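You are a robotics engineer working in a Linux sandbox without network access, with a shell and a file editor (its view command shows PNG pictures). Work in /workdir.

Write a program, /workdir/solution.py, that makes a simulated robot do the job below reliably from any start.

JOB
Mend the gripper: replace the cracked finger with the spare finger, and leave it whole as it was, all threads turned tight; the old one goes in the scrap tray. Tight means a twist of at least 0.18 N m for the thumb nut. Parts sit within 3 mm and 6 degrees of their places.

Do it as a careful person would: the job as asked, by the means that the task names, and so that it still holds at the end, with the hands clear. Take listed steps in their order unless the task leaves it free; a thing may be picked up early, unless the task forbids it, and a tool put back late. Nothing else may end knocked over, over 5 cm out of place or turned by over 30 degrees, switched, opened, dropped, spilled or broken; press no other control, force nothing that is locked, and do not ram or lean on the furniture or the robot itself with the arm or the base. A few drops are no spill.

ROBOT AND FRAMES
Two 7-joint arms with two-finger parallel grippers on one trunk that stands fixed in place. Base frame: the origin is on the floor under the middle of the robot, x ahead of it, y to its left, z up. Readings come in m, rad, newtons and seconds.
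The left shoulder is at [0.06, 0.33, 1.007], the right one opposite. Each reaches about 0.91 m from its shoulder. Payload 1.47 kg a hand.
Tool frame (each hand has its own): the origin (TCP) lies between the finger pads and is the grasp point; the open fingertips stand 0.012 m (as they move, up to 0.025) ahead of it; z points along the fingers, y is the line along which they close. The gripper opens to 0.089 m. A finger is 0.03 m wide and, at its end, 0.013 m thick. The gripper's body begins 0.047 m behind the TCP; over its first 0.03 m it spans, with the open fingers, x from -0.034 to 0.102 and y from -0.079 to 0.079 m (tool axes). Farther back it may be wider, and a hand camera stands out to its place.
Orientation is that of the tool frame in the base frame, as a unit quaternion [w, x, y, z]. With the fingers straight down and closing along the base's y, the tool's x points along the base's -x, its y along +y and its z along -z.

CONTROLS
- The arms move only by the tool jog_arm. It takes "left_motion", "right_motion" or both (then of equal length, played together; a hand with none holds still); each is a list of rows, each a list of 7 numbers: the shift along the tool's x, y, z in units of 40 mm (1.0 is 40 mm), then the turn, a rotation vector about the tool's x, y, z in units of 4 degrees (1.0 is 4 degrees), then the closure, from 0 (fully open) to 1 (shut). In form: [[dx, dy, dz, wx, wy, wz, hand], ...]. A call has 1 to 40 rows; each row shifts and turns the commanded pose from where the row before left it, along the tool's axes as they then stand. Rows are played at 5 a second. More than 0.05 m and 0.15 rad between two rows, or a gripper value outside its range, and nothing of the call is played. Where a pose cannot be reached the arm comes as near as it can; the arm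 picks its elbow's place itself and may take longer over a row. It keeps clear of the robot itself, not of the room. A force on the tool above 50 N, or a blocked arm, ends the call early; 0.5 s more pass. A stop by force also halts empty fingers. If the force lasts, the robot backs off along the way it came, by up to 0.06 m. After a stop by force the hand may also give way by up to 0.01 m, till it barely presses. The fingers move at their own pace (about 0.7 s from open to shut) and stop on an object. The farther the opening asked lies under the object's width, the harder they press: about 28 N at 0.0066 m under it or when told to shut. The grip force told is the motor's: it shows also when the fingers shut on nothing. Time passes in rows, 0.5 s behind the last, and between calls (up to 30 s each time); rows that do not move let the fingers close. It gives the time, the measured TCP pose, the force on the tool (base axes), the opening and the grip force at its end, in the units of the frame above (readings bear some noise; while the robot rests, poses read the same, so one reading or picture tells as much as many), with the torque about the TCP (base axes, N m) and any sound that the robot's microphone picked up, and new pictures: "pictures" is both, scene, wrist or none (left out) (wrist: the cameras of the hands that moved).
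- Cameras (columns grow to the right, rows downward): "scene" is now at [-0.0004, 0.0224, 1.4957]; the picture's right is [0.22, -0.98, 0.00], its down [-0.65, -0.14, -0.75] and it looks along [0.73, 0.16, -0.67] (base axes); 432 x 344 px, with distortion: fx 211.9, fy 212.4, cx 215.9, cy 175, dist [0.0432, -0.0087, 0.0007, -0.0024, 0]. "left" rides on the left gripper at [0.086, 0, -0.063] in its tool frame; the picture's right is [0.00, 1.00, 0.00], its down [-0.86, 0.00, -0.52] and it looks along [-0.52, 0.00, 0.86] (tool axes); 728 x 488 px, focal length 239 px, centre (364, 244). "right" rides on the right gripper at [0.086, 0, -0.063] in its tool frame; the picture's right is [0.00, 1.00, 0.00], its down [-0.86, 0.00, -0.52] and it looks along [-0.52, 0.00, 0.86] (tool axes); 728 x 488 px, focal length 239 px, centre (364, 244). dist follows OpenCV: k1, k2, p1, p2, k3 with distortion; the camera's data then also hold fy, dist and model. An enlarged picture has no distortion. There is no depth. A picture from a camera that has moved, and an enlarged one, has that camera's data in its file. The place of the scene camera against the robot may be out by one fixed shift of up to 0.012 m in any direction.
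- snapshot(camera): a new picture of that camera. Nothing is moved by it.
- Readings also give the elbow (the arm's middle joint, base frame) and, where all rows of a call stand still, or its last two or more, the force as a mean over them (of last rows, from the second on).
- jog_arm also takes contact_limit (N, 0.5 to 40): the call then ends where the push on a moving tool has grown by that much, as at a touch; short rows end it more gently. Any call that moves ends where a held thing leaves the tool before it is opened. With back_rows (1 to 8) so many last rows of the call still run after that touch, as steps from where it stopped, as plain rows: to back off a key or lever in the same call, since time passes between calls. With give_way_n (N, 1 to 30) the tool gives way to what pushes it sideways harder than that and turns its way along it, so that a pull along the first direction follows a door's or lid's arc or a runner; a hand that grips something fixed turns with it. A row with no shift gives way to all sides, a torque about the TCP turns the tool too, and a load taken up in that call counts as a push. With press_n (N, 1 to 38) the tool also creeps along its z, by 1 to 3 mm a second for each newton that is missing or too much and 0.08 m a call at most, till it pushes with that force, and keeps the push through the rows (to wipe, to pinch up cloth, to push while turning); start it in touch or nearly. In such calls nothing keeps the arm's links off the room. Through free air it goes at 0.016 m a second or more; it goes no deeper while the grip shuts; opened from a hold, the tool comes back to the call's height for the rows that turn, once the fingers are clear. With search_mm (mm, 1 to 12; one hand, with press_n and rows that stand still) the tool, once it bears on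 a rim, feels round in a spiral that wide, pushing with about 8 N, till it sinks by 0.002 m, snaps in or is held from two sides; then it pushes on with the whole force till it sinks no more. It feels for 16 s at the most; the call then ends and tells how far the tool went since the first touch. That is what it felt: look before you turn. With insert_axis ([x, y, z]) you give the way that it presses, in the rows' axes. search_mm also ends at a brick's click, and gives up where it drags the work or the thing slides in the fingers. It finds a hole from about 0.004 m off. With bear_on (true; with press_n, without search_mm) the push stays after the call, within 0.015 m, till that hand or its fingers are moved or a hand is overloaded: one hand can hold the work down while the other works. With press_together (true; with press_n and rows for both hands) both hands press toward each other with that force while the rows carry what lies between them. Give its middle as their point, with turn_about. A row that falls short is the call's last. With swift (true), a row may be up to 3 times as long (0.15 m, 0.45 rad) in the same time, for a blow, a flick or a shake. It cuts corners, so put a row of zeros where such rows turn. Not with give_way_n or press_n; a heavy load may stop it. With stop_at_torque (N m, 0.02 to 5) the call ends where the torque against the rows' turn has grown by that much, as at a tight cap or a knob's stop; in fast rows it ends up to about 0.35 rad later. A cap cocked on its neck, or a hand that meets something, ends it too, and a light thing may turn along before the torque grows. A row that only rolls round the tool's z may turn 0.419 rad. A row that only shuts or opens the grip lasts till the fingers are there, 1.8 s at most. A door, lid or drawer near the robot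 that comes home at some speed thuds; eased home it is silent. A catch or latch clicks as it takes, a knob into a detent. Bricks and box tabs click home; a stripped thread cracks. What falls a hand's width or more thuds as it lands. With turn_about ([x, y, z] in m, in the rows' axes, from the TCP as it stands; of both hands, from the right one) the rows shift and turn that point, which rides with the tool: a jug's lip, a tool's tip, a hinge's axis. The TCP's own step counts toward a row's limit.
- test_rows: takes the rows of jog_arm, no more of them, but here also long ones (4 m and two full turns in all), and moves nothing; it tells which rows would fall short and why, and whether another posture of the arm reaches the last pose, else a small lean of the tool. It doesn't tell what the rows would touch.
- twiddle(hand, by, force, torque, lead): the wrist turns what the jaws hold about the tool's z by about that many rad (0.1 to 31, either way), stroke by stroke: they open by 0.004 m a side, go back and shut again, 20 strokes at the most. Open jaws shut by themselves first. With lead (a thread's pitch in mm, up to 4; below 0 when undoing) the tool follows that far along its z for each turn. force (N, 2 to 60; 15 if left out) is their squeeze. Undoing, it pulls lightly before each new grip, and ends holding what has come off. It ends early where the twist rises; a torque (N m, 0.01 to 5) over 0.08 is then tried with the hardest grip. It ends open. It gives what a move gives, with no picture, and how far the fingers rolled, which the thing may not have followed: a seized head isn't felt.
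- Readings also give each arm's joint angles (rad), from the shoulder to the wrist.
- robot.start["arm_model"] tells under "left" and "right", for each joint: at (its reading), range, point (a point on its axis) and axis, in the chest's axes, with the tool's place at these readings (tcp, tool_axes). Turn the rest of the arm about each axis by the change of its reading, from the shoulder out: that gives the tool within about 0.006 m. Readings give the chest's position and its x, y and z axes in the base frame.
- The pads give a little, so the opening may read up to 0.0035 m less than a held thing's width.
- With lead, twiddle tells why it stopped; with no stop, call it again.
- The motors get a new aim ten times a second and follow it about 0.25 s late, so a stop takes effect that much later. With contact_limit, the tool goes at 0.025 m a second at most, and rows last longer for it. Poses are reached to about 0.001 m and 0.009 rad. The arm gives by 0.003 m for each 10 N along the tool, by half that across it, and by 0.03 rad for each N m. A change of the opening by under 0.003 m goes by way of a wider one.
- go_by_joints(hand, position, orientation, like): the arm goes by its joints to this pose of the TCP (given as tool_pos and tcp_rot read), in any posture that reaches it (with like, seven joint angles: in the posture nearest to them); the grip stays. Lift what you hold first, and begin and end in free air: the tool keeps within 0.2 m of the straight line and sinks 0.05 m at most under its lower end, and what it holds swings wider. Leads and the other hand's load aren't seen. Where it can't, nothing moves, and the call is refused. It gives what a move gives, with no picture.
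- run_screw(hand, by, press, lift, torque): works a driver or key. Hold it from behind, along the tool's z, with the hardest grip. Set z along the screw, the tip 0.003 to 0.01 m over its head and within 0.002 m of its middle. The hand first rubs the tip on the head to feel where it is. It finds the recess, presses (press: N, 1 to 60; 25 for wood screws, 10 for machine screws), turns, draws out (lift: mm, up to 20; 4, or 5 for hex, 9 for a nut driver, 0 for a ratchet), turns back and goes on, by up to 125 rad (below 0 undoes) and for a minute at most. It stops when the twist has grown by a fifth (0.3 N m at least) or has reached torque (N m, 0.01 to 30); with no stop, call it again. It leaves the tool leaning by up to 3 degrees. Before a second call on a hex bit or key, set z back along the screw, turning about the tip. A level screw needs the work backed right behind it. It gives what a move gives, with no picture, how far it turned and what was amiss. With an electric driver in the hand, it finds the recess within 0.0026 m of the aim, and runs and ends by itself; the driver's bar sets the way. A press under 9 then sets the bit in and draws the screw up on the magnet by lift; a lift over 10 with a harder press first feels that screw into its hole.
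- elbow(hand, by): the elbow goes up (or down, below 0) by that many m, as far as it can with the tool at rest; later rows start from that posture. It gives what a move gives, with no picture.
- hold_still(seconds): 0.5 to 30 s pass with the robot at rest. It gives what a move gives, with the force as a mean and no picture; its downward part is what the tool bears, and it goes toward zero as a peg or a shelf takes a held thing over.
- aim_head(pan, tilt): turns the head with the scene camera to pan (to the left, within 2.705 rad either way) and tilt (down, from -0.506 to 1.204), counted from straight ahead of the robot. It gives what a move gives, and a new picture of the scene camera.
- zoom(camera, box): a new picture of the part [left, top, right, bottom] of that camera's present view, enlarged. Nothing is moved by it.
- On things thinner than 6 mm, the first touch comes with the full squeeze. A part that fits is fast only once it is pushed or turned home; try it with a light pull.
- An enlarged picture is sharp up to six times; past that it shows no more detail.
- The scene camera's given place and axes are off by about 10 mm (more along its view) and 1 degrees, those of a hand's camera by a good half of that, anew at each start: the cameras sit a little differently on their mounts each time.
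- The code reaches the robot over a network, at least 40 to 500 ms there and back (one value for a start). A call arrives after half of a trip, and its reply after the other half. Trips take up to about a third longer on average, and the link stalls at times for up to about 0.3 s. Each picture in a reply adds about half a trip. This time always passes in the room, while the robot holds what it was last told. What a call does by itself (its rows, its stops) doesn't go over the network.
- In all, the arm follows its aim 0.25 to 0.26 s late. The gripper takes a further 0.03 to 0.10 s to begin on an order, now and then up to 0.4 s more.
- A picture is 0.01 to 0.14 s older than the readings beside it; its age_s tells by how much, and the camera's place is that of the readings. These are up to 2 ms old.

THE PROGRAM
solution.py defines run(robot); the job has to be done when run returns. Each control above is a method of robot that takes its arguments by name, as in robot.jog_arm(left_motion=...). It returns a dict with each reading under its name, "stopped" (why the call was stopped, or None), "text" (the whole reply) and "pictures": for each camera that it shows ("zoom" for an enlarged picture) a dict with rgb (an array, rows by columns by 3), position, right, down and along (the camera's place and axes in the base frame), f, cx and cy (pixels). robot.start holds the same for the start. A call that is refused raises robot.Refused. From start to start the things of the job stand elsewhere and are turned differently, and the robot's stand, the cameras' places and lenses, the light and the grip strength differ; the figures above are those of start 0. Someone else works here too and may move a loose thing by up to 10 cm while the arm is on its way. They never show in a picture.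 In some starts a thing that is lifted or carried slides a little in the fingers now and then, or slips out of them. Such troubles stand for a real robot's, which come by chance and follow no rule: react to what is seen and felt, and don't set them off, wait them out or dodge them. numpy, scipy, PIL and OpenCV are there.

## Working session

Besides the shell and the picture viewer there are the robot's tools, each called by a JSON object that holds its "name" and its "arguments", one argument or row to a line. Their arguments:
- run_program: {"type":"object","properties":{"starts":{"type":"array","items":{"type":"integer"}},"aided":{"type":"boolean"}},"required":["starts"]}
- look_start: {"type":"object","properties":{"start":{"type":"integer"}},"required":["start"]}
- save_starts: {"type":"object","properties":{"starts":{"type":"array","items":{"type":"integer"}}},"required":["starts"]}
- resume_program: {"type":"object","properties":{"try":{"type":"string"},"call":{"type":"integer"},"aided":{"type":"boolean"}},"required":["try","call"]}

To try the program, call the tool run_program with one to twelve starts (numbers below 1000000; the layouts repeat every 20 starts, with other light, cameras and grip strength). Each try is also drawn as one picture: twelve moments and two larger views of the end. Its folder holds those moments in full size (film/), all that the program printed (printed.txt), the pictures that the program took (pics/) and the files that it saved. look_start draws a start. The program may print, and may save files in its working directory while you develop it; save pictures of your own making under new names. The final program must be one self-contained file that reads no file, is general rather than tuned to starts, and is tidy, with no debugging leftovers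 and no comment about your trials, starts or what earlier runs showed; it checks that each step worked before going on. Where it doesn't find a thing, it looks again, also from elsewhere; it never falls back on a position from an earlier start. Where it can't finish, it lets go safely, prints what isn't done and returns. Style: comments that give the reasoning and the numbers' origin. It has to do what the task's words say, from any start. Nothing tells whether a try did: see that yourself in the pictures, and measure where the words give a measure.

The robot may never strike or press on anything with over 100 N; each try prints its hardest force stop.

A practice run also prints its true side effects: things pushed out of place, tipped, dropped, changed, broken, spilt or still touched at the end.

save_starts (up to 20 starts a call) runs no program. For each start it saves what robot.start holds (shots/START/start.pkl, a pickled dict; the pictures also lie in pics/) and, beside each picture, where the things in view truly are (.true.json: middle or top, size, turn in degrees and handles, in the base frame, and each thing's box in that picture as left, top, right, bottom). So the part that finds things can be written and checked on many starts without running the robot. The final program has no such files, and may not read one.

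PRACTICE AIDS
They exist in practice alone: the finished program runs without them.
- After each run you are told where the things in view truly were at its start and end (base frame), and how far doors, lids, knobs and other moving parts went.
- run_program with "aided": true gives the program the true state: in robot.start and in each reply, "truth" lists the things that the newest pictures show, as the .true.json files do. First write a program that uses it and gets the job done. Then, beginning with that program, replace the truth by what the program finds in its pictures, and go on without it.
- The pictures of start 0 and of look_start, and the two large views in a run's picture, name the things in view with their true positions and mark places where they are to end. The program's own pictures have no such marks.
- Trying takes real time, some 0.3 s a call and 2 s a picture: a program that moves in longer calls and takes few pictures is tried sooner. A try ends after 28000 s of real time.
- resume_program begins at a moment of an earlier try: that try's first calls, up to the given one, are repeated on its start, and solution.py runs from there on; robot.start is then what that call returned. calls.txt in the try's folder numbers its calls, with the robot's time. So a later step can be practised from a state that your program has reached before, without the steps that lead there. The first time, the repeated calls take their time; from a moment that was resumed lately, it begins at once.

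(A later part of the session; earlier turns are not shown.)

```bash
cd /workdir && ls && wc -l src/*.py && cat build.sh && cat devtail.py
```

```text
ba.pkl
ba.py
build.sh
core.py
core_old.py
devtail.py
droplib.py
ed.py
exp_drop.py
exp_nut.py
exp_seat.py
fing.py
fitlib.py
geom.py
lib0.py
mont.py
pics
runs
shots
solution.py
src
src_old
start0
summ.py
sweep.py
t1.py
t10.pkl
t10.py
t11.pkl
t11.py
t12.pkl
t12.py
t13.py
t14.py
t15.py
t16.py
t2.py
t3.py
t4.py
t5.py
t6.py
t7.py
t8.py
t9.py
v
vis0.py
  105 src/10_geometry.py
  245 src/20_shapes.py
  164 src/30_edges.py
   81 src/35_search.py
  159 src/40_arm.py
   50 src/50_terrain.py
  280 src/60_bench.py
  366 src/70_job.py
 1450 total
#!/bin/sh
cd /workdir; cat src/*.py > core.py
if [ "$1" = final ]; then cp core.py solution.py; else cat core.py devtail.py > solution.py; fi
python3 -c "import solution" && wc -l core.py


# ======== development logging
import time as _time, traceback as _tb
np.set_printoptions(precision=1, suppress=True, linewidth=220)
_LOG = []; _N = [0]; _T = [0.0]; _J = [None]; _Z = [0]; _TRUTH = [None]
def _log(*a):
    with open('log.txt', 'a') as f: f.write(f'[{_N[0]:3d} {_T[0]:6.1f}] ' + ' '.join(str(x) for x in a) + '\n')
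def _P(p):
    if p is None: return 'None'
    j = _J[0]
    if j and j.side: p = j.stud.inverse() @ p
    return f'{p.p*1e3} y{np.degrees(p.yaw):.1f} t{np.degrees(p.tilt):.1f}'
class _Robot:
    def __init__(s, r):
        s._r = r; s.start = r.start; s.Refused = r.Refused
        if 'left' not in r.start['pictures'] or 'right' not in r.start['pictures']:
            s.start = dict(r.hold_still(seconds=0.5)); s.start['pictures'] = {k: r.snapshot(camera=k)['pictures'][k] for k in ('left', 'right', 'scene')}
    def __getattr__(s, name):
        def call(**kw):
            r = getattr(s._r, name)(**kw); _N[0] += 1; _T[0] = r.get('time_s', _T[0])
            _Z[0] += name == 'zoom'
            if r.get('truth'): _TRUTH[0] = r['truth']
            if name in ('jog_arm', 'twiddle'):
                side = kw.get('hand') or ('left' if 'left_motion' in kw else 'right')
                w, x, y, z = r[side + '_tcp_rot']; P = Pose(r[side + '_tool_pos'], Rotation.from_quat([x, y, z, w]).as_matrix())
                o = {k: (len(v) if 'motion' in k else v) for k, v in kw.items() if k not in ('pictures', 'hand', 'insert_axis')}
                ex = [l for l in r['text'].split('\n') if not l.startswith(('left_', 'right_', 'chest', 'head', 'time', 'stopped', 'left joints', 'right joints'))]
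                _log(' ', name[:3], side[0], *[f'{k[:2]}={v:.3g}' for k, v in o.items()], _P(P), 'F', np.round(r[side + '_force']).astype(int),
                     'w', round(r[side + '_width'] * 1e3, 1), (r['stopped'] or '').replace('the force on the tool changed by as much as was asked','TOUCH')[:150].split('; the commanded')[0], *ex)
            return r
        return call
def _wrap(cls, name, show=None):
    f = getattr(cls, name)
    def g(s, *a, **k):
        nm = [getattr(x, 'name', getattr(x, 'side', x if isinstance(x, (str, float)) else '')) for x in a]
        if show is None: _log('>', name, *nm)
        r = f(s, *a, **k)
        if show: _log('=', name, *nm, show(s, a, r))
        return r
    setattr(cls, name, g)
for _n in ('pick', 'place', 'bring', 'find', 'recover', 'unscrew', 'tighten'): _wrap(Job, _n)
_wrap(Job, 'nut_rise', lambda s, a, r: round(r * 1e3, 2))
_wrap(Job, 'plan_grasp', lambda s, a, r: f'{r[0].side} {_P(r[1])} open {r[3]:.3f}')
_wrap(Arm, 'wiggle_down')
_wrap(Job, 'inspect', lambda s, a, r: f'{r} {a[0].hold.p*1e3} pitch {np.degrees(np.arctan2(a[0].hold.R[0,2],-a[0].hold.R[2,2])):.1f}')
_wrap(Arm, 'calibrate', lambda s, a, r: f'{s.side} {s.calibrated} {s.mount.p*1e3}')
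_fit = fit_outline; _SH = []; _K = [0, 0]
import pickle as _pk
def fit_outline(view, outline, pose, doubt):
    p, sh = _fit(view, outline, pose, doubt); _SH.append(f'{sh:.2f}')
    _K[:] = [_N[0], _K[1] + 1 if _K[0] == _N[0] else 0]; tag = f'fit{_N[0]:03d}' + ('', 'b', 'c', 'd', 'e')[min(_K[1], 4)]
    im = view.rgb.astype(np.uint8)[..., ::-1].copy(); pts = facing(carried(outline, p), view.camera.p)[:, 0]
    for q, ok in zip(view.project(pts), view.shows(pts)):
        if abs(q).max() < 5000: cv2.circle(im, (int(q[0] * 4 - 2), int(q[1] * 4 - 2)), 5, (0, 255, 0) if ok else (255, 0, 255), -1, shift=2)
    cv2.putText(im, f'{sh:.2f}', (660, 20), 0, 0.6, (0, 0, 255), 2)
    cv2.imwrite(tag + '.jpg', im, [1, 80])
    _pk.dump(dict(cam=(view.camera.p, view.camera.R), f=view.f, c=view.centre, blockers=[(q.p, q.R, b) for q, b in view.blockers], guess=(pose.p, pose.R),
                  outline=outline.astype(np.float32), z=_Z[0], doubt=doubt), open(tag + '.pkl', 'wb'))
    return p, sh
def _shown(s, a, r):
    t = ' '.join(_SH[-14:]); del _SH[:]; return f'{t} {_P(r)}'
_wrap(Bench, 'measure', _shown)
_wrap(Bench, 'spot_tray', _shown)
_sweep = sweep
def sweep(view, thing, *a):
    for p, sc in _sweep(view, thing, *a):
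        _SH.append(f's{sc:.2f}'); yield p, sc
_init = Job.__init__
def _i(s, r): _init(s, r); _J[0] = s
Job.__init__ = _i
_run = run
def run(robot):
    try: _run(_Robot(robot))
    except Exception: _log(_tb.format_exc()); print(_tb.format_exc()[-600:])
    if _J[0] and _J[0].side: _log('stud', _J[0].stud.p * 1e3, np.degrees(_J[0].stud.yaw))
```

```bash
cd /workdir && cat src/10_geometry.py src/20_shapes.py
```

```text
"""Mends the gripper on the bench: the cracked finger comes off, the spare finger goes on.

The order is the leaflet's: thumb nut off, collar off, cracked finger into the scrap tray,
spare finger over stud and dowel, collar on, thumb nut on and tight.

Things are found by sliding their known outline over a picture and are then measured by
fitting it to the edges of an enlarged one. Every part is looked at just before it is
gripped, again in the hand before it is set down, and once more when it has been let go,
so a part that was moved, has slid or has dropped is simply found and fetched again.
Lengths are in m, angles in rad, forces in N.
"""
import functools
import itertools

import cv2
import numpy as np
from scipy import ndimage
from scipy.spatial.transform import Rotation

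UP = np.array([0.0, 0.0, 1.0])


class Trouble(Exception):
    """A step could not be done; the text says why."""


class Slipped(Exception):
    """The held part has left the fingers of this arm."""


# ---------------------------------------------------------------- poses

def rot(vector):
    return cv2.Rodrigues(np.array(vector, float))[0]


def unit(vector):
    return np.asarray(vector) / (np.linalg.norm(vector) + 1e-12)


def wrap(angle):
    return (angle + np.pi) % (2 * np.pi) - np.pi


def turn_between(start, end):
    """The rotation vector, in the axes start, that turns them into the axes end."""
    return Rotation.from_matrix(start.T @ end).as_rotvec()


def swing(start, end):
    """The shortest rotation vector that turns one direction into another."""
    axis = np.cross(start, end)
    return unit(axis) * np.arctan2(np.linalg.norm(axis), np.dot(start, end))


class Pose:
    """Place p and axes R of a frame; pose(points) carries points out of that frame."""

    def __init__(self, p, R=None):
        self.p = np.array(p, float)
        self.R = np.eye(3) if R is None else np.array(R, float)

    def __call__(self, points):
        return np.asarray(points, float) @ self.R.T + self.p

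    def __matmul__(self, other):
        return Pose(self(other.p), self.R @ other.R)

    def inverse(self):
        return Pose(-self.R.T @ self.p, self.R.T)

    def shifted(self, by):
        return Pose(self.p + by, self.R)

    def nudged(self, step):
        """Shifted by step[:3] and turned by step[3:], both in the frame's own axes."""
        return self @ Pose(step[:3], rot(step[3:]))

    def apart(self, other):
        """Distance and angle to another pose."""
        return np.linalg.norm(other.p - self.p), np.linalg.norm(turn_between(self.R, other.R))

    @property
    def yaw(self):
        return float(np.arctan2(self.R[1, 0], self.R[0, 0]))

    @property
    def tilt(self):
        """How far z is from pointing up: 0 for a part that lies upright."""
        return float(np.arccos(np.clip(self.R[2, 2], -1, 1)))

    @property
    def slant(self):
        """How far z is from pointing down: 0 for a hand with its fingers straight down."""
        return np.pi - self.tilt


def level(p, yaw=0.0):
    """The pose of a thing that lies flat."""
    return Pose(p, rot(yaw * UP))


def downward(p, yaw, lean=0.0):
    """A tool that points down, its camera's side toward yaw; lean swings the fingers to that side."""
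    return Pose(p, rot(yaw * UP) @ np.diag([1.0, -1.0, -1.0]) @ rot([0, lean, 0]))


# ---------------------------------------------------------------- shapes
# The sizes are those of the gripper on the bench and of its parts, measured in pictures.
# An outline is a list of edge samples. Each is four vectors: its place, its direction, and two
# normals that must both face the camera for the edge to show (zeros: it always shows).

ALWAYS = np.zeros(3)


def edge(points, directions, first=ALWAYS, second=ALWAYS):
    return np.stack(np.broadcast_arrays(points, directions, first, second), axis=1)


def crease(points, directions, first, second):
    """An edge between two faces with these normals: it shows when either of them does."""
    return np.vstack([edge(points, directions, first), edge(points, directions, -first, second)])


def line(start, end, gap):
    """Points and direction of a straight edge."""
    span = np.subtract(end, start)
    return np.linspace(start, end, max(2, round(np.linalg.norm(span) / gap))), unit(span)


def spokes(count, first=0.0):
    angle = (np.arange(count) + first) * 2 * np.pi / count
    return np.column_stack([np.cos(angle), np.sin(angle), np.zeros(count)])


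def circle(centre, radius, count):
    """Points and directions of a level circle."""
    return centre + radius * spokes(count), np.cross(UP, spokes(count))


def oblong(centre, half_x, half_y, corner, gap):
    """The four sides of a level rectangle, without its corners."""
    sides = []
    for sign in (-1, 1):
        sides += [edge(*line((corner - half_x, sign * half_y, 0), (half_x - corner, sign * half_y, 0), gap)),
                  edge(*line((sign * half_x, corner - half_y, 0), (sign * half_x, half_y - corner, 0), gap))]
    return carried(np.vstack(sides), Pose(centre))


def drum(radius, low, high):
    """The edges of an upright cylinder: two chamfered rims, and the flanks where it turns from view."""
    edges = [crease(*circle(z * UP, radius - 0.00035, 56), face, spokes(56)) for z, face in ((low, -UP), (high, UP))]
    for z, side in itertools.product(np.arange(low + 0.0015, high - 0.001, 0.0015), (-0.5, 0.5)):
        edges.append(edge(z * UP + radius * spokes(36), UP, spokes(36, side), -spokes(36, -side)))
    return np.vstack(edges)


def block(corners, gaps):
    """The edges of a box; gaps is their samples' spacing along x, y and z (None: those do not show)."""
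    axes, edges = np.eye(3), []
    for k, i, j in ((0, 2, 1), (1, 2, 0), (2, 1, 0)):
        for a, b in itertools.product((0, 1), (0, 1)) if gaps[k] else ():
            ends = corners + np.outer((0.002, -0.002), axes[k])
            ends[:, i], ends[:, j] = corners[a, i], corners[b, j]
            edges.append(crease(*line(*ends, gaps[k]), (2 * a - 1) * axes[i], (2 * b - 1) * axes[j]))
    return np.vstack(edges)


def carried(outline, pose):
    outline = outline @ pose.R.T
    outline[:, 0] += pose.p
    return outline


def facing(outline, eye):
    """The samples of an outline that its own body does not hide from this point."""
    return outline[np.all(np.einsum("nkj,nj->nk", outline[:, 2:], eye - outline[:, 0]) >= 0, axis=1)]


def box(x, y, z):
    """A box from three ranges, as its lowest and its highest corner."""
    return np.sort([x, y, z]).T


def lattice(corners, gap):
    """Points that fill a box."""
    ticks = [np.linspace(low, high, 1 + int(np.ceil((high - low) / gap))) for low, high in corners.T]
    return np.stack(np.meshgrid(*ticks), axis=-1).reshape(-1, 3)


class Thing:
    """A thing's form in its own frame (origin on its underside, z up) and where it was last seen.

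    spots are points that show its colour, boxes the room it takes. grips are the points at which
    it may be gripped, each with its width there. rests are the tilts about x at which it can lie.
    """

    def __init__(self, name, outline, spots, boxes, grips=(), rests=(0.0,), is_round=False):
        self.name, self.outline, self.spots, self.boxes = name, outline, spots, boxes
        self.grips, self.rests, self.round = grips, rests, is_round
        self.height = max(corners[1, 2] for corners in boxes)
        self.body = outline[:, 0] if is_round else np.vstack([lattice(corners, 0.005) for corners in boxes])
        self.middle = (self.body.min(axis=0) + self.body.max(axis=0)) / 2
        self.pose = None

    def lying(self, R, point=np.zeros(3)):
        """The pose with these axes in which its middle is over the point and it touches that height."""
        x, y, _ = R @ self.middle
        return Pose(point - (x, y, (self.body @ R[2]).min()), R)

    def edges(self, pose):
        """Its outline at this pose, less the edges along the ground: they drown in its shadow."""
        outline = carried(self.outline, pose)
        return outline[outline[:, 0, 2] > pose(self.body)[:, 2].min() + 0.0015]

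    def attitudes(self, tilt):
        """All turns about the vertical at this tilt, so close that its ends move by 3 mm."""
        count = 1 if self.round and abs(np.sin(tilt)) < 0.1 else round(np.pi * np.ptp(self.body[:, 0]) / 0.003)
        return [self.lying(rot(yaw * UP) @ rot((tilt, 0, 0))) for yaw in np.arange(count) * 2 * np.pi / count]

    def settled(self, R):
        """The axes that it comes to rest with when let go with these."""
        up = R[2]
        side = unit(up * (self.round, 1, 0) + (0, 1e-9, 0))
        rest = max((np.sin(tilt) * side + np.cos(tilt) * UP for tilt in self.rests), key=lambda rest: rest @ up)
        return R @ rot(swing(rest, up))


def holes(x, radius, height, count):
    """The chamfers at both ends of a hole through a part."""
    return [edge(*circle((x, 0, z), radius, count), face) for z, face in ((0, -UP), (height, UP))]


def ring(name, colour, radius, low, high, rests, hub=()):
    outline = np.vstack([drum(radius, low, high), *holes(0, 0.00415, high, 24), *hub])
    middle = (low + high) / 2 * UP
    spots = [(colour, point) for point in middle + 0.009 * spokes(8)]
    return Thing(name, outline, spots, [box((-radius, radius), (-radius, radius), (0, high))],
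                 grips=[(middle, 2 * radius)], rests=rests, is_round=True)


def collar():
    return ring("collar", "grey", 0.01135, 0, 0.008, rests=(0, np.pi / 2))


def thumb_nut():
    """A knurled head on a hub. It can lie upright, on its head, on its side, or on both rims."""
    hub = [edge(*circle(np.zeros(3), 0.0081, 36), -UP)]
    return ring("thumb nut", "brass", 0.013, 0.006, 0.018, rests=(0, np.pi, np.pi / 2, 0.93), hub=hub)


def finger(name, colour):
    """A finger: the origin lies under the stud's hole, the padded tip at -x. Its two faces are alike.

    The first grip is close to its centre of mass, clear of the stud and of the black pads.
    """
    outline = [block(box((-0.0848, 0.0119), (-0.0099, 0.0099), (0.0002, 0.0118)), (0.003, 0.001, 0.001)),
               block(box((-0.083, -0.053), (-0.0129, 0.0129), (0.001, 0.011)), (0.003, None, None)),
               *holes(0, 0.0043, 0.012, 20), *(carried(hole, Pose(0.001 * UP)) for hole in holes(-0.024, 0.00285, 0.01, 16))]
    spots = [(colour, (x, 0, 0.006)) for x in (0.007, -0.009, -0.015, -0.034, -0.042, -0.05, -0.065, -0.077)]
    boxes = [box((-0.052, 0.012), (-0.01, 0.01), (0, 0.012)), box((-0.085, -0.052), (-0.013, 0.013), (0, 0.012))]
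    grips = [(np.array([x, 0, 0.006]), width) for x, width in ((-0.029, 0.020), (-0.068, 0.026), (-0.003, 0.020))]
    return Thing(name, np.vstack(outline), spots, boxes, grips, rests=(0, np.pi / 2))


def tray():
    """The scrap tray: the origin lies under its middle, the long sides run along x."""
    spots = [("red", (x, y, 0.016)) for x in (-0.06, -0.02, 0.02, 0.06) for y in (-0.04, 0, 0.04)]
    boxes = [box((-0.075, 0.075), (-0.055, 0.055), (0, 0.004))]
    for sign in (-1, 1):
        boxes += [box((sign * 0.069, sign * 0.075), (-0.055, 0.055), (0, 0.028)),
                  box((-0.075, 0.075), (sign * 0.049, sign * 0.055), (0, 0.028))]
    return Thing("scrap tray", oblong((0, 0, 0.0275), 0.074, 0.054, 0.012, 0.005), spots, boxes)


# The gripper to be mended is called the fixture here, to tell it from the robot's own. Its origin
# lies on the bench midway between the two studs; x points from its fingers to its body.
STUD_Y = 0.036
FINGER_SEAT, COLLAR_SEAT, NUT_SEAT = 0.048, 0.060, 0.068  # the undersides of the parts on a stud
STUD_TOP = 0.076
THREAD = 0.006  # the nut's travel from tight to free
PITCH = 0.001   # M6


def fixture(sides):
    """The fixture with its finger, collar and nut on these sides (1: left, -1: right)."""
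    outline = [oblong((0.06, 0, 0.0562), 0.0101, 0.0251, 0.001, 0.002)]  # the white label
    spots = []
    boxes = [box((-0.012, 0.132), (-0.085, 0.085), (0, 0.0075)),  # plate
             box((0.013, 0.03), (-0.056, 0.056), (0, 0.042)),     # rail
             box((0.03, 0.087), (-0.06, 0.06), (0, 0.056)),       # body
             box((0.087, 0.132), (-0.028, 0.028), (0, 0.066))]    # flange
    for sign in (-1, 1):
        y = sign * STUD_Y
        outline += [edge(*circle((0.073, sign * 0.045, 0.0706), 0.005, 16)),  # air fitting
                    edge(*circle((0, sign * 0.073, 0.01), 0.005, 12)),        # screw
                    edge(*line((-0.008, sign * 0.085, 0.0075), (0.06, sign * 0.085, 0.0075), 0.006)),
                    edge(*line((-0.012, sign * 0.06, 0.0075), (-0.012, sign * 0.082, 0.0075), 0.004))]
        spots.append(("blue", (0.073, sign * 0.045, 0.0706)))
        boxes += [box((0.068, 0.078), (sign * 0.04, sign * 0.05), (0, 0.0706)),
                  box((-0.038, 0.03), (y - 0.0115, y + 0.0115), (0, FINGER_SEAT)),  # carrier
                  box((-0.003, 0.003), (y - 0.003, y + 0.003), (0, STUD_TOP))]
        if sign in sides:
            nut, bar = thumb_nut(), finger("", "")
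            nut_top, bar_top = (facing(part.outline, 100 * UP) for part in (nut, bar))
            outline += [carried(nut_top[nut_top[:, 0, 2] > 0.017], Pose((0, y, NUT_SEAT))),
                        carried(bar_top[(bar_top[:, 0, 0] < -0.018) & (bar_top[:, 0, 2] > 0.01)][::2], Pose((0, y, FINGER_SEAT)))]
            spots += [("brass", point) for point in (0, y, NUT_SEAT + nut.height) + 0.008 * spokes(4)]
            boxes += [corners + (0, y, FINGER_SEAT) for corners in bar.boxes]
            boxes.append(box((-0.013, 0.013), (y - 0.013, y + 0.013), (COLLAR_SEAT, NUT_SEAT + nut.height)))
    return Thing("gripper", np.vstack(outline), spots, boxes)


# The robot's own hand, in its tool frame.
WIDEST = 0.0889
PALM = box((-0.04, 0.04), (-0.05, 0.05), (-0.15, -0.047))


def tip_reach(opening):
    """How far the fingertips stand ahead of the TCP: they swing forward as they close."""
    return 0.025 - 0.0125 * np.clip((opening - 0.03) / 0.059, 0, 1) ** 2


def finger_boxes(opening):
    """The two fingers, each thin at its tip and wider at its links."""
    tip, half = tip_reach(opening), opening / 2
    return [box((-x, x), (sign * half, sign * (half + thick)), (tip - back, tip - front))
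            for x, thick, front, back in ((0.016, 0.013, 0, 0.04), (0.018, 0.025, 0.037, 0.05), (0.02, 0.037, 0.047, 0.1))
            for sign in (-1, 1)]


@functools.lru_cache(maxsize=None)
def hand_body(opening):
    """Points of the fingers, the palm, the camera and the wrist."""
    camera = box((0.04, 0.104), (-0.026, 0.026), (-0.09, -0.047))
    wrist = box((-0.11, 0.06), (-0.06, 0.06), (-0.3, -0.19))
    return np.vstack([*(lattice(corners, 0.006) for corners in finger_boxes(opening)),
                      lattice(PALM, 0.012), lattice(camera, 0.012), lattice(wrist, 0.03)])


def pad_outline():
    """Edges of the fully open fingers that the hand's camera sees."""
    edges = []
    for sign in (-1, 1):
        inner, outer = sign * 0.0444, sign * 0.05155
        edges += [line((-0.010, inner, 0.01097), (0.011, inner, 0.01097), 0.001),
                  line((-0.0141, inner, -0.022), (-0.0141, inner, 0.007), 0.001),
                  line((0.016, outer, -0.002), (0.016, outer, 0.010), 0.0006),
                  line((0.016, sign * 0.0479, 0.01019), (0.016, sign * 0.0514, 0.01019), 0.0005)]
    return np.vstack([edge(*piece) for piece in edges])
```

```bash
cd /workdir && cat src/30_edges.py src/35_search.py src/40_arm.py src/50_terrain.py
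```

```text
# ---------------------------------------------------------------- pictures

class View:
    """A picture, the pose of its camera (axes: right, down, along) and the boxes that may hide things."""

    def __init__(self, picture, camera=None, blockers=()):
        self.camera = camera or Pose(picture["position"], np.column_stack([picture[k] for k in ("right", "down", "along")]))
        self.blockers = list(blockers)
        self.rgb = np.asarray(picture["rgb"], np.float32)
        self.size = np.array(self.rgb.shape[1::-1])
        self.f, self.centre = float(picture["f"]), np.array([picture["cx"], picture["cy"]], float)
        if picture.get("dist") is not None:
            square = np.array([[self.f, 0, picture["cx"]], [0, self.f, picture["cy"]], [0, 0, 1]])
            lens = square + np.diag([0, picture.get("fy", self.f) - self.f, 0])
            self.rgb = cv2.undistort(self.rgb, lens, np.asarray(picture["dist"], float), None, square)

    def project(self, points):
        local = (np.asarray(points) - self.camera.p) @ self.camera.R
        depth = np.where(local[..., 2:] > 0.01, local[..., 2:], 1e-6)
        return self.centre + self.f * local[..., :2] / depth

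    def scale(self, point):
        """Pixels per m at this point."""
        return self.f / max(0.02, (point - self.camera.p) @ self.camera.R[:, 2])

    def sample(self, pixels, image=None):
        """The picture's values at these pixels (whose middles lie at 0.5)."""
        image = self.rgb if image is None else image
        flat = np.clip(pixels.reshape(-1, pixels.shape[-2], 2) - 0.5, -9, 9999).astype(np.float32)
        values = cv2.remap(image, flat, None, cv2.INTER_LINEAR, borderMode=cv2.BORDER_REPLICATE)
        return values.reshape(pixels.shape[:-1] + image.shape[2:])

    def shows(self, points):
        """Which points lie inside the picture and behind none of the blockers."""
        pixels = self.project(points)
        seen = np.all((pixels > 4) & (pixels < self.size - 4), axis=-1)
        for pose, boxes in self.blockers:
            eye = pose.inverse()(self.camera.p)
            ray = pose.inverse()(points) - eye
            ray = np.where(np.abs(ray) < 1e-9, 1e-9, ray)
            end = 1 - 0.008 / np.linalg.norm(ray, axis=-1)  # a box does not hide what lies on its surface
            for low, high in boxes:
                first, second = (low - eye) / ray, (high - eye) / ray
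                near, far = np.minimum(first, second).max(axis=-1), np.maximum(first, second).min(axis=-1)
                seen &= np.maximum(near, 0) > np.minimum(far, end)
        return seen

    def frame(self, points):
        """The box to enlarge so that it holds these points; past six times there is no more detail."""
        pixels = np.clip(self.project(points), 0, self.size)
        low, high = pixels.min(axis=0), pixels.max(axis=0)
        half = self.size / 2 * np.clip(((high - low) / self.size).max(), 1 / 6, 0.98)
        middle = np.clip((low + high) / 2, half, self.size - half)
        return [int(round(value)) for value in (*(middle - half), *(middle + half))]


def share_of(hits, visible, total):
    """The hits among what is visible; a thing that is over half hidden gains nothing by that."""
    return hits / np.maximum(visible, total / 2)


def edge_strength(slope):
    """Colour change per pixel, squashed to 0..1 so that faint and strong edges count alike."""
    size = np.linalg.norm(slope, axis=-1)
    return size / (size + 6.0)


def across(view, outline):
    """Where the samples lie in the picture, and the unit vectors across the edge there."""
    pixels = view.project(outline[..., 0, :])
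    along = view.project(outline[..., 0, :] + 1e-4 * outline[..., 1, :]) - pixels
    along /= np.linalg.norm(along, axis=-1, keepdims=True) + 1e-12
    return pixels, along[..., ::-1] * (-1, 1)


def best_match(view, outline, pose, doubt):
    """Of a grid of poses within doubt of this one, the one that lays the outline on the most edges.

    doubt holds three shifts and three turns. The grid is 1 mm fine; a wide one is done in rounds.
    """
    eye = pose.inverse()(view.camera.p)
    shown = facing(outline, eye)
    shown = shown[view.shows(pose(shown[:, 0]))]
    if len(shown) < 10:
        return pose
    shown = shown[::max(1, len(shown) // 100)]
    lever = np.r_[1, 1, 1, [np.linalg.norm(np.cross(axis, shown[:, 0]), axis=1).mean() for axis in np.eye(3)]]
    gap = 0.001
    while np.prod(2 * np.floor(doubt * lever / gap) + 1) > 12000:
        gap *= 1.2
    ticks = [np.arange(-count, count + 1) * gap / arm for count, arm in zip(np.floor(doubt * lever / gap), lever)]
    shifts, turns = (np.array(list(itertools.product(*part))) for part in (ticks[:3], ticks[3:]))

    sigma = max(1.0, 0.6 * gap * view.scale(pose(shown[:, 0].mean(axis=0))))
    soft = cv2.GaussianBlur(view.rgb, (0, 0), sigma) * (sigma / 8)
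    slopes = [cv2.Sobel(soft, -1, 1, 0), cv2.Sobel(soft, -1, 0, 1)]
    scores = []
    for turn in turns:
        turned = carried(shown, pose.nudged(np.r_[0, 0, 0, turn]))
        pixels = view.project(turned[:, 0] + (shifts @ pose.R.T)[:, None])
        normals = across(view, turned)[1]
        scores.append(edge_strength(sum(view.sample(pixels, slopes[k]) * normals[:, k:k + 1] for k in (0, 1))).mean(axis=1))
    turn, shift = np.unravel_index(np.argmax(scores), (len(turns), len(shifts)))
    best = pose.nudged(np.r_[shifts[shift], turns[turn]])
    return best if gap == 0.001 else best_match(view, outline, best, np.minimum(doubt, gap / lever) * (doubt * lever >= 0.001))


def nearest_edges(view, pixels, normals, reach):
    """Across each sample, the sharpest edge within reach, nearer ones preferred: its offset and weight.

    Taking the broad slope off the fine one keeps soft shadows from passing for edges.
    """
    offsets = np.arange(-np.ceil(reach) - 10, np.ceil(reach) + 10.1, 0.5)
    middles = pixels[:, None] + offsets[:, None] * normals[:, None]
    profile = np.mean([view.sample(middles + side * normals[:, None, ::-1] * (1, -1)) for side in (-2, 0, 2)], axis=0)
    fine, broad = (2 * ndimage.gaussian_filter1d(profile, sigma, axis=1, order=1) for sigma in (1.8, 8))
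    sharp = np.linalg.norm(fine, axis=-1) - np.linalg.norm(broad, axis=-1) > 1.3  # colour steps per pixel; noise has 1
    strength = edge_strength(fine)
    left, mid, right = strength[:, :-2], strength[:, 1:-1], strength[:, 2:]
    nearness = (1 - 0.6 * (offsets[1:-1] / reach) ** 2) * (np.abs(offsets[1:-1]) <= reach)
    merit = mid * nearness * ((mid >= left) & (mid > right) & sharp[:, 1:-1])
    rows, peak = np.arange(len(pixels)), merit.argmax(axis=1)
    left, mid, right = left[rows, peak], mid[rows, peak], right[rows, peak]
    found = merit[rows, peak] > 0
    return offsets[peak + 1] + 0.25 * found * (right - left) / np.maximum(2 * mid - left - right, 1e-6), found * mid


def fit_outline(view, outline, pose, doubt):
    """Finds the outline within doubt of this pose and draws it onto the edges of the picture.

    Returns the pose and the share of the visible outline that lies within 0.25 mm of an edge. It is
    taken in the direction that fits worst, as any two parallel edges would fit most of a finger.
    """
    doubt = np.asarray(doubt, float)
    pose = best_match(view, outline, pose, doubt)
    free = np.flatnonzero(doubt)
    prior = np.diag((2 / doubt[free]) ** 2)
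    step = np.zeros(6)
    for span in (0.0015, 0.001, 0.0007, 0.0005):
        now = pose.nudged(step)
        shown = facing(outline, now.inverse()(view.camera.p))
        part = shown[view.shows(now(shown[:, 0]))]
        if len(part) < 0.2 * len(shown):
            return now, 0.0
        pixels, normals = across(view, carried(part, now))
        scale = view.scale(now(part[:, 0].mean(axis=0)))
        reach, tolerance = max(2.0, span * scale), max(0.6, 0.00025 * scale)
        error, strength = nearest_edges(view, pixels, normals, reach)

        # Robust least squares in the free dimensions, with the doubt as a prior.
        slopes = np.column_stack([
            ((view.project(pose.nudged(step + 1e-5 * np.eye(6)[k])(part[:, 0])) - pixels) * normals).sum(axis=1) / 1e-5
            for k in free])
        change = np.zeros(len(free))
        for width in np.geomspace(reach, 0.6 * tolerance, 8):
            weighted = slopes.T * strength / (1 + ((error - slopes @ change) / width) ** 2) ** 2 / tolerance ** 2
            change = np.linalg.solve(weighted @ slopes + prior, weighted @ error - prior @ step[free])
        step[free] += change
    hits = (strength > 0) & (np.abs(error - slopes @ change) < tolerance)
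    weights = (normals @ spokes(16)[:8, :2].T) ** 2 + 0.1
    worst = (hits @ weights / weights.sum(axis=0)).min()
    return pose.nudged(step), share_of(worst * len(part), len(part), len(shown))


# Hue in degrees: unlike brightness it hardly changes with the light or a camera's colour cast.
HUES = {"red": (-25, 8), "orange": (9, 32), "brass": (30, 64), "blue": (195, 245)}


def has_colour(rgb, colour):
    hue, saturation, value = np.moveaxis(cv2.cvtColor(rgb / np.float32(255), cv2.COLOR_RGB2HSV), -1, 0)
    if colour == "grey":
        return (saturation < 0.4) & (value > 0.15)
    low, high = HUES[colour]
    return (saturation > 0.35) & ((hue - low) % 360 < high - low)


def colour_fit(view, spots, pose):
    """The share of these spots that show their colour."""
    points = pose([point for _, point in spots])
    rgb, seen = view.sample(view.project(points)[None]), view.shows(points)
    hits = [has_colour(rgb, colour)[0, k] for k, (colour, _) in enumerate(spots)]
    return share_of((seen & hits).sum(), seen.sum(), len(spots))


def sweep(view, thing, attitudes, centre, reach, cell=0.0015):
    """Slides the thing, in each of these attitudes, over the level square that reaches this far round centre.

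    The picture is redrawn as seen from above, once for each height at which the thing has edges.
    A pose scores by the edges that run the outline's way, times the share of spots with the right
    colour. Yields the best poses, each 0.02 or more from the last ones, with their scores from 0 to 1.
    """
    rim = int(np.hypot(*attitudes[0](thing.outline[:, 0])[:, :2].T).max() / cell) + 2
    count = 2 * round(reach / cell) + 1
    ticks = (np.arange(count + 2 * rim) - rim - count // 2) * cell
    plane = np.stack(np.meshgrid(ticks, ticks, [0.0], indexing="ij"), axis=-1)[:, :, 0] + centre
    soft = cv2.GaussianBlur(view.rgb, (0, 0), max(0.5, 0.4 * cell * view.scale(centre)))
    eye = view.camera.p - centre

    @functools.lru_cache(maxsize=None)
    def layer(floor):
        points = plane + floor * 2 * cell * UP
        seen = cv2.resize(view.shows(points[::3, ::3]).astype(np.float32), plane.shape[:2])
        rgb = view.sample(view.project(points), soft)
        return rgb, cv2.Sobel(rgb, -1, 0, 1) / 8, cv2.Sobel(rgb, -1, 1, 0) / 8, seen

    @functools.lru_cache(maxsize=None)
    def edges(floor, eighth):
        _, slope_x, slope_y, seen = layer(floor)
        cos, sin = np.float32(np.cos(eighth * np.pi / 8)), np.float32(np.sin(eighth * np.pi / 8))
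        crosswise, lengthwise = edge_strength(cos * slope_y - sin * slope_x), edge_strength(cos * slope_x + sin * slope_y)
        return cv2.blur(np.maximum(crosswise - lengthwise, 0) * seen, (2, 2))

    @functools.lru_cache(maxsize=None)
    def colours(floor, colour):
        rgb, _, _, seen = layer(floor)
        return cv2.dilate(has_colour(rgb, colour).astype(np.float32), np.ones((3, 3))) * seen

    def share(maps, points, kinds):
        """For every place of the thing, the mean of these maps at its points."""
        hits = visible = 0
        for (i, j, floor), kind in zip(np.round(points / (cell, cell, 2 * cell)).astype(int) + (rim, rim, 0), kinds):
            hits = hits + maps(floor, kind)[i:i + count, j:j + count]
            visible = visible + layer(floor)[3][i:i + count, j:j + count]
        return hits / np.sqrt(len(points) * np.maximum(visible, len(points) / 2))  # what is hidden counts half

    best, which = np.zeros((count, count), np.float32), np.zeros((count, count), int)
    for index, attitude in enumerate(attitudes):
        scores = share(colours, attitude([point for _, point in thing.spots]), [colour for colour, _ in thing.spots])
        if scores.max() < 0.3:
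            continue
        outline = facing(thing.edges(attitude), eye)
        outline = outline[::max(1, len(outline) // 60)]
        x, y, _ = (outline[:, 1] - np.outer(outline[:, 1, 2], eye / eye[2])).T  # directions as they look from above
        eighths = np.round(np.arctan2(y, x) * 8 / np.pi).astype(int) % 8
        lengthwise = np.abs(np.cos(np.arctan2(y, x) - attitude.yaw)) > 0.8
        for group in (lengthwise, ~lengthwise):
            scores *= np.sqrt(share(edges, outline[group, 0], eighths[group]))
        which[scores > best] = index
        best = np.maximum(best, scores)
    while True:
        i, j = np.unravel_index(best.argmax(), best.shape)
        yield attitudes[which[i, j]].shifted(plane[i + rim, j + rim]), float(best[i, j])
        cv2.circle(best, (int(j), int(i)), round(0.02 / cell), 0, -1)


# ---------------------------------------------------------------- an arm

ROW_SHIFT, ROW_TURN = 0.04, np.radians(4)  # the units of a row of jog_arm
TOUCH = 6.0          # a push that counts as a touch: well over the noise of the force reading
MAX_HEADING = 2.35   # see Arm.heading; the last joint ends at 3.05 and the elbow gives way before that
FREE_SLANT = 0.5     # the hand can lean this far to any side,
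MAX_SLANT = 1.05     # and this far with its fingers away from the shoulder; then its palm is near the bench


class Arm:
    """One arm with its gripper and its camera."""

    def __init__(self, robot, side):
        self.robot, self.side = robot, side
        self.sign = 1 if side == "left" else -1
        self.shoulder = np.array([0.06, self.sign * 0.33, 1.007])
        self.read(robot.start)
        self.wide = View(robot.start["pictures"][side])  # kept for the lens's data
        self.mount = self.pose.inverse() @ self.wide.camera
        self.calibrated = False
        self.closure = 1 - min(1.0, self.opening / WIDEST)
        self.part = None  # what the hand holds,
        self.hold = None  # and that part's pose in the tool frame
        self.resting = False

    def read(self, reply):
        w, x, y, z = reply[self.side + "_tcp_rot"]
        self.pose = Pose(reply[self.side + "_tool_pos"], Rotation.from_quat([x, y, z, w]).as_matrix())
        self.opening = reply[self.side + "_width"]
        self.wrist = self.sign * reply[self.side + "_joint angles"][6]
        return reply

    def bearing(self, point):
        x, y, _ = point - self.shoulder
        return np.arctan2(y, x)

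    def heading(self, pose):
        """Where the camera's side points, counted from straight away from the shoulder.

        With the tool pointing down this is nearly the angle of the last joint.
        """
        return wrap(pose.yaw - self.bearing(pose.p))

    def slack(self, pose):
        """How much farther the arm could stretch at this pose; below 0 it is out of reach.

        From the arm's model: the wrist lies 0.247 behind the TCP and 0.076 off the tool's axis,
        at most 0.649 from the shoulder. Close under the shoulder the arm is in its own way.
        """
        x, y, z = pose.inverse()(self.shoulder)
        stretch = np.hypot(np.hypot(x, y) - 0.076, z + 0.247)
        return min(0.649 - stretch, stretch - 0.15)

    def strain(self, pose):
        """A cost that keeps planned poses off the arm's limits; infinite beyond them."""
        slack, heading = self.slack(pose), abs(self.heading(pose))
        outward = abs(wrap(np.arctan2(pose.R[1, 2], pose.R[0, 2]) - self.bearing(pose.p))) < 0.9
        if slack < 0.002 or heading > MAX_HEADING or (pose.slant > FREE_SLANT + 0.01 and not outward):
            return np.inf
        return 40 * max(0.0, 0.02 - slack) + 0.05 * heading ** 2

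    def way_to(self, goal):
        """Poses along the straight line to goal, rolling the way that keeps the last joint in its range."""
        start = self.pose
        heading = self.wrist + wrap(self.heading(start) - self.wrist)
        roll = self.heading(goal) - heading + wrap(self.bearing(goal.p) - self.bearing(start.p))
        rest = turn_between(rot(roll * UP) @ start.R, goal.R)
        count = 1 + int(max(start.apart(goal)[0] / 0.02, abs(roll) / 0.12, np.linalg.norm(rest) / 0.08))
        return [Pose(start.p + share * (goal.p - start.p), rot(share * roll * UP) @ start.R @ rot(share * rest))
                for share in np.linspace(0, 1, count + 1)]

    def move(self, *goals, step=0.025, **limits):
        """Goes through these poses, step far in each row. Tells whether nothing stopped it."""
        rows, now = [], self.pose
        for goal in goals:
            distance, angle = now.apart(goal)
            count = 1 + int(max(distance / step, angle / 0.14))
            shift, turn = (goal.p - now.p) / count, turn_between(now.R, goal.R) / count
            rows += [[*(now.R @ rot(k * turn)).T @ shift / ROW_SHIFT, *turn / ROW_TURN, self.closure] for k in range(count)]
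            now = goal
        self.resting = False
        return all(self.play(rows[first:first + 40], **limits) for first in range(0, len(rows), 40))

    def play(self, rows, **limits):
        rows = np.array(rows, float).tolist()
        reply = self.read(self.robot.jog_arm(**{self.side + "_motion": rows}, pictures="none", **limits))
        if self.part and reply["stopped"]:
            self.read(self.robot.hold_still(seconds=0.5))  # empty fingers need a moment to shut
        if self.part and self.opening < 0.007:  # less than any side of any part
            self.part = None
            raise Slipped(self)
        return not reply["stopped"]

    def feel(self, *goals):
        """Goes slowly and ends at a touch. At 2 mm a row the late stop adds less than 10 N."""
        return self.move(*goals, step=0.002, contact_limit=TOUCH)

    def lower(self, goal):
        """Feels its way over the goal and down to it."""
        return self.feel(Pose([*goal.p[:2], self.pose.p[2]], goal.R), goal)

    def wiggle_down(self):
        """Feels round for the hole with the held part and pushes it home."""
        self.play([[0] * 6 + [self.closure]] * 3, press_n=12, search_mm=2, insert_axis=(-self.pose.R[2]).tolist())

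    def is_over(self, goal, distance, angle):
        return np.linalg.norm((goal.p - self.pose.p)[:2]) < distance and self.pose.apart(goal)[1] < angle

    def raised(self, by):
        return self.pose.shifted(by * UP)

    def set_fingers(self, opening):
        """Opens the fingers, or with 0 shuts them with their full force."""
        self.part = None
        self.closure = 1 - opening / WIDEST
        self.play([[0] * 6 + [self.closure]] * 2)

    def grip(self, part, hold, width):
        """Shuts the fingers. Tells whether they stopped on something as wide as the part; the pads give a little."""
        self.set_fingers(0)
        if abs(self.opening - width + 0.001) < 0.004:
            self.part, self.hold = part, hold
        return self.part is not None

    def twiddle(self, by, torque):
        """Turns what lies between the fingers along its thread; above 0 tightens. Returns why it stopped."""
        lead = float(np.copysign(1000 * PITCH, by))
        reply = self.read(self.robot.twiddle(hand=self.side, by=float(by), lead=lead, torque=torque))
        self.closure = 1 - min(1.0, self.opening / WIDEST)
        return reply["stopped"] or ""

    def look(self, points=None, blockers=()):
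        """A picture from the hand's camera: all of it, or enlarged on these points."""
        self.wide.camera = self.pose @ self.mount
        if points is None:
            picture = self.robot.snapshot(camera=self.side)["pictures"][self.side]
        else:
            picture = self.robot.zoom(camera=self.side, box=self.wide.frame(points))["pictures"]["zoom"]
        return View(picture, self.wide.camera, [(self.pose, [PALM, *finger_boxes(self.opening)]), *blockers])

    def calibrate(self):
        """The camera sits some mm off its given place; the open fingers in its picture tell by how much."""
        if self.calibrated:
            return
        if self.opening < WIDEST - 0.001:
            self.set_fingers(WIDEST)
        outline = pad_outline()
        view = self.look(self.pose(padded(outline[:, 0], 0.013)))
        view.blockers = []
        fingers, share = fit_outline(view, outline, self.pose, [0.013] * 3 + [0.012] * 3)
        if share > 0.7:
            self.mount, self.calibrated = fingers.inverse() @ view.camera, True


def padded(points, by):
    """The points, each shifted this far both ways along each axis."""
    return (points[:, None] + by * np.vstack([np.eye(3), -np.eye(3)])).reshape(-1, 3)


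# ---------------------------------------------------------------- what is in the way

class Terrain:
    """The heights of all that stands on the bench: a map in the fixture's frame, with cells of 1 mm."""

    MIDDLE = np.array([400, 700])

    def __init__(self, frame, things):
        self.to_frame = frame.inverse()
        x, y = ((np.arange(2 * half) - half) / 1000 for half in self.MIDDLE)
        # The leaflet stands behind the fixture, 0.15 or more from the studs, and leans back.
        self.heights = np.outer(np.clip((x - 0.15) / 0.3, 0, 0.3), np.abs(y) < 0.25).astype(np.float32)
        solids = [self.to_frame(thing.pose(list(itertools.product(*corners.T))))
                  for thing in things for corners in thing.boxes]
        for corners in sorted(solids, key=lambda corners: corners[:, 2].max()):
            cv2.fillConvexPoly(self.heights, cv2.convexHull(self.cells(corners)[:, ::-1].copy()), corners[:, 2].max())
        self.widened = {}

    def cells(self, local):
        return np.clip(np.round(1000 * local[:, :2]) + self.MIDDLE, 0, 2 * self.MIDDLE - 1).astype(np.int32)

    def depth(self, points, margin):
        """How far the points must rise to be above all that lies within margin of them sideways."""
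        if margin not in self.widened:
            size = 2 * round(1000 * margin) + 1
            self.widened[margin] = cv2.dilate(self.heights, np.ones((size, size)))
        local = self.to_frame(points)
        return float((self.widened[margin][tuple(self.cells(local).T)] - local[:, 2]).max())

    def crowding(self, points, margins=(0.001, 0.004, 0.01)):
        """A cost for how close the points come to anything; infinite within the least margin.

        The 0.003 allows for the error of measured heights.
        """
        costs = [cost for margin, cost in zip(margins, (np.inf, 0.8, 0.25)) if self.depth(points, margin) > 0.003]
        return max(costs, default=0.0)


def cheapest(options, extra_cost):
    """The best of these (cost, option) pairs and its cost, with the dearer extra_cost reckoned only as needed."""
    best, best_cost = None, np.inf
    for cost, option in sorted(options, key=lambda pair: pair[0]):
        if cost >= best_cost:
            break
        cost += extra_cost(option)
        if cost < best_cost:
            best, best_cost = option, cost
    return best, best_cost
```

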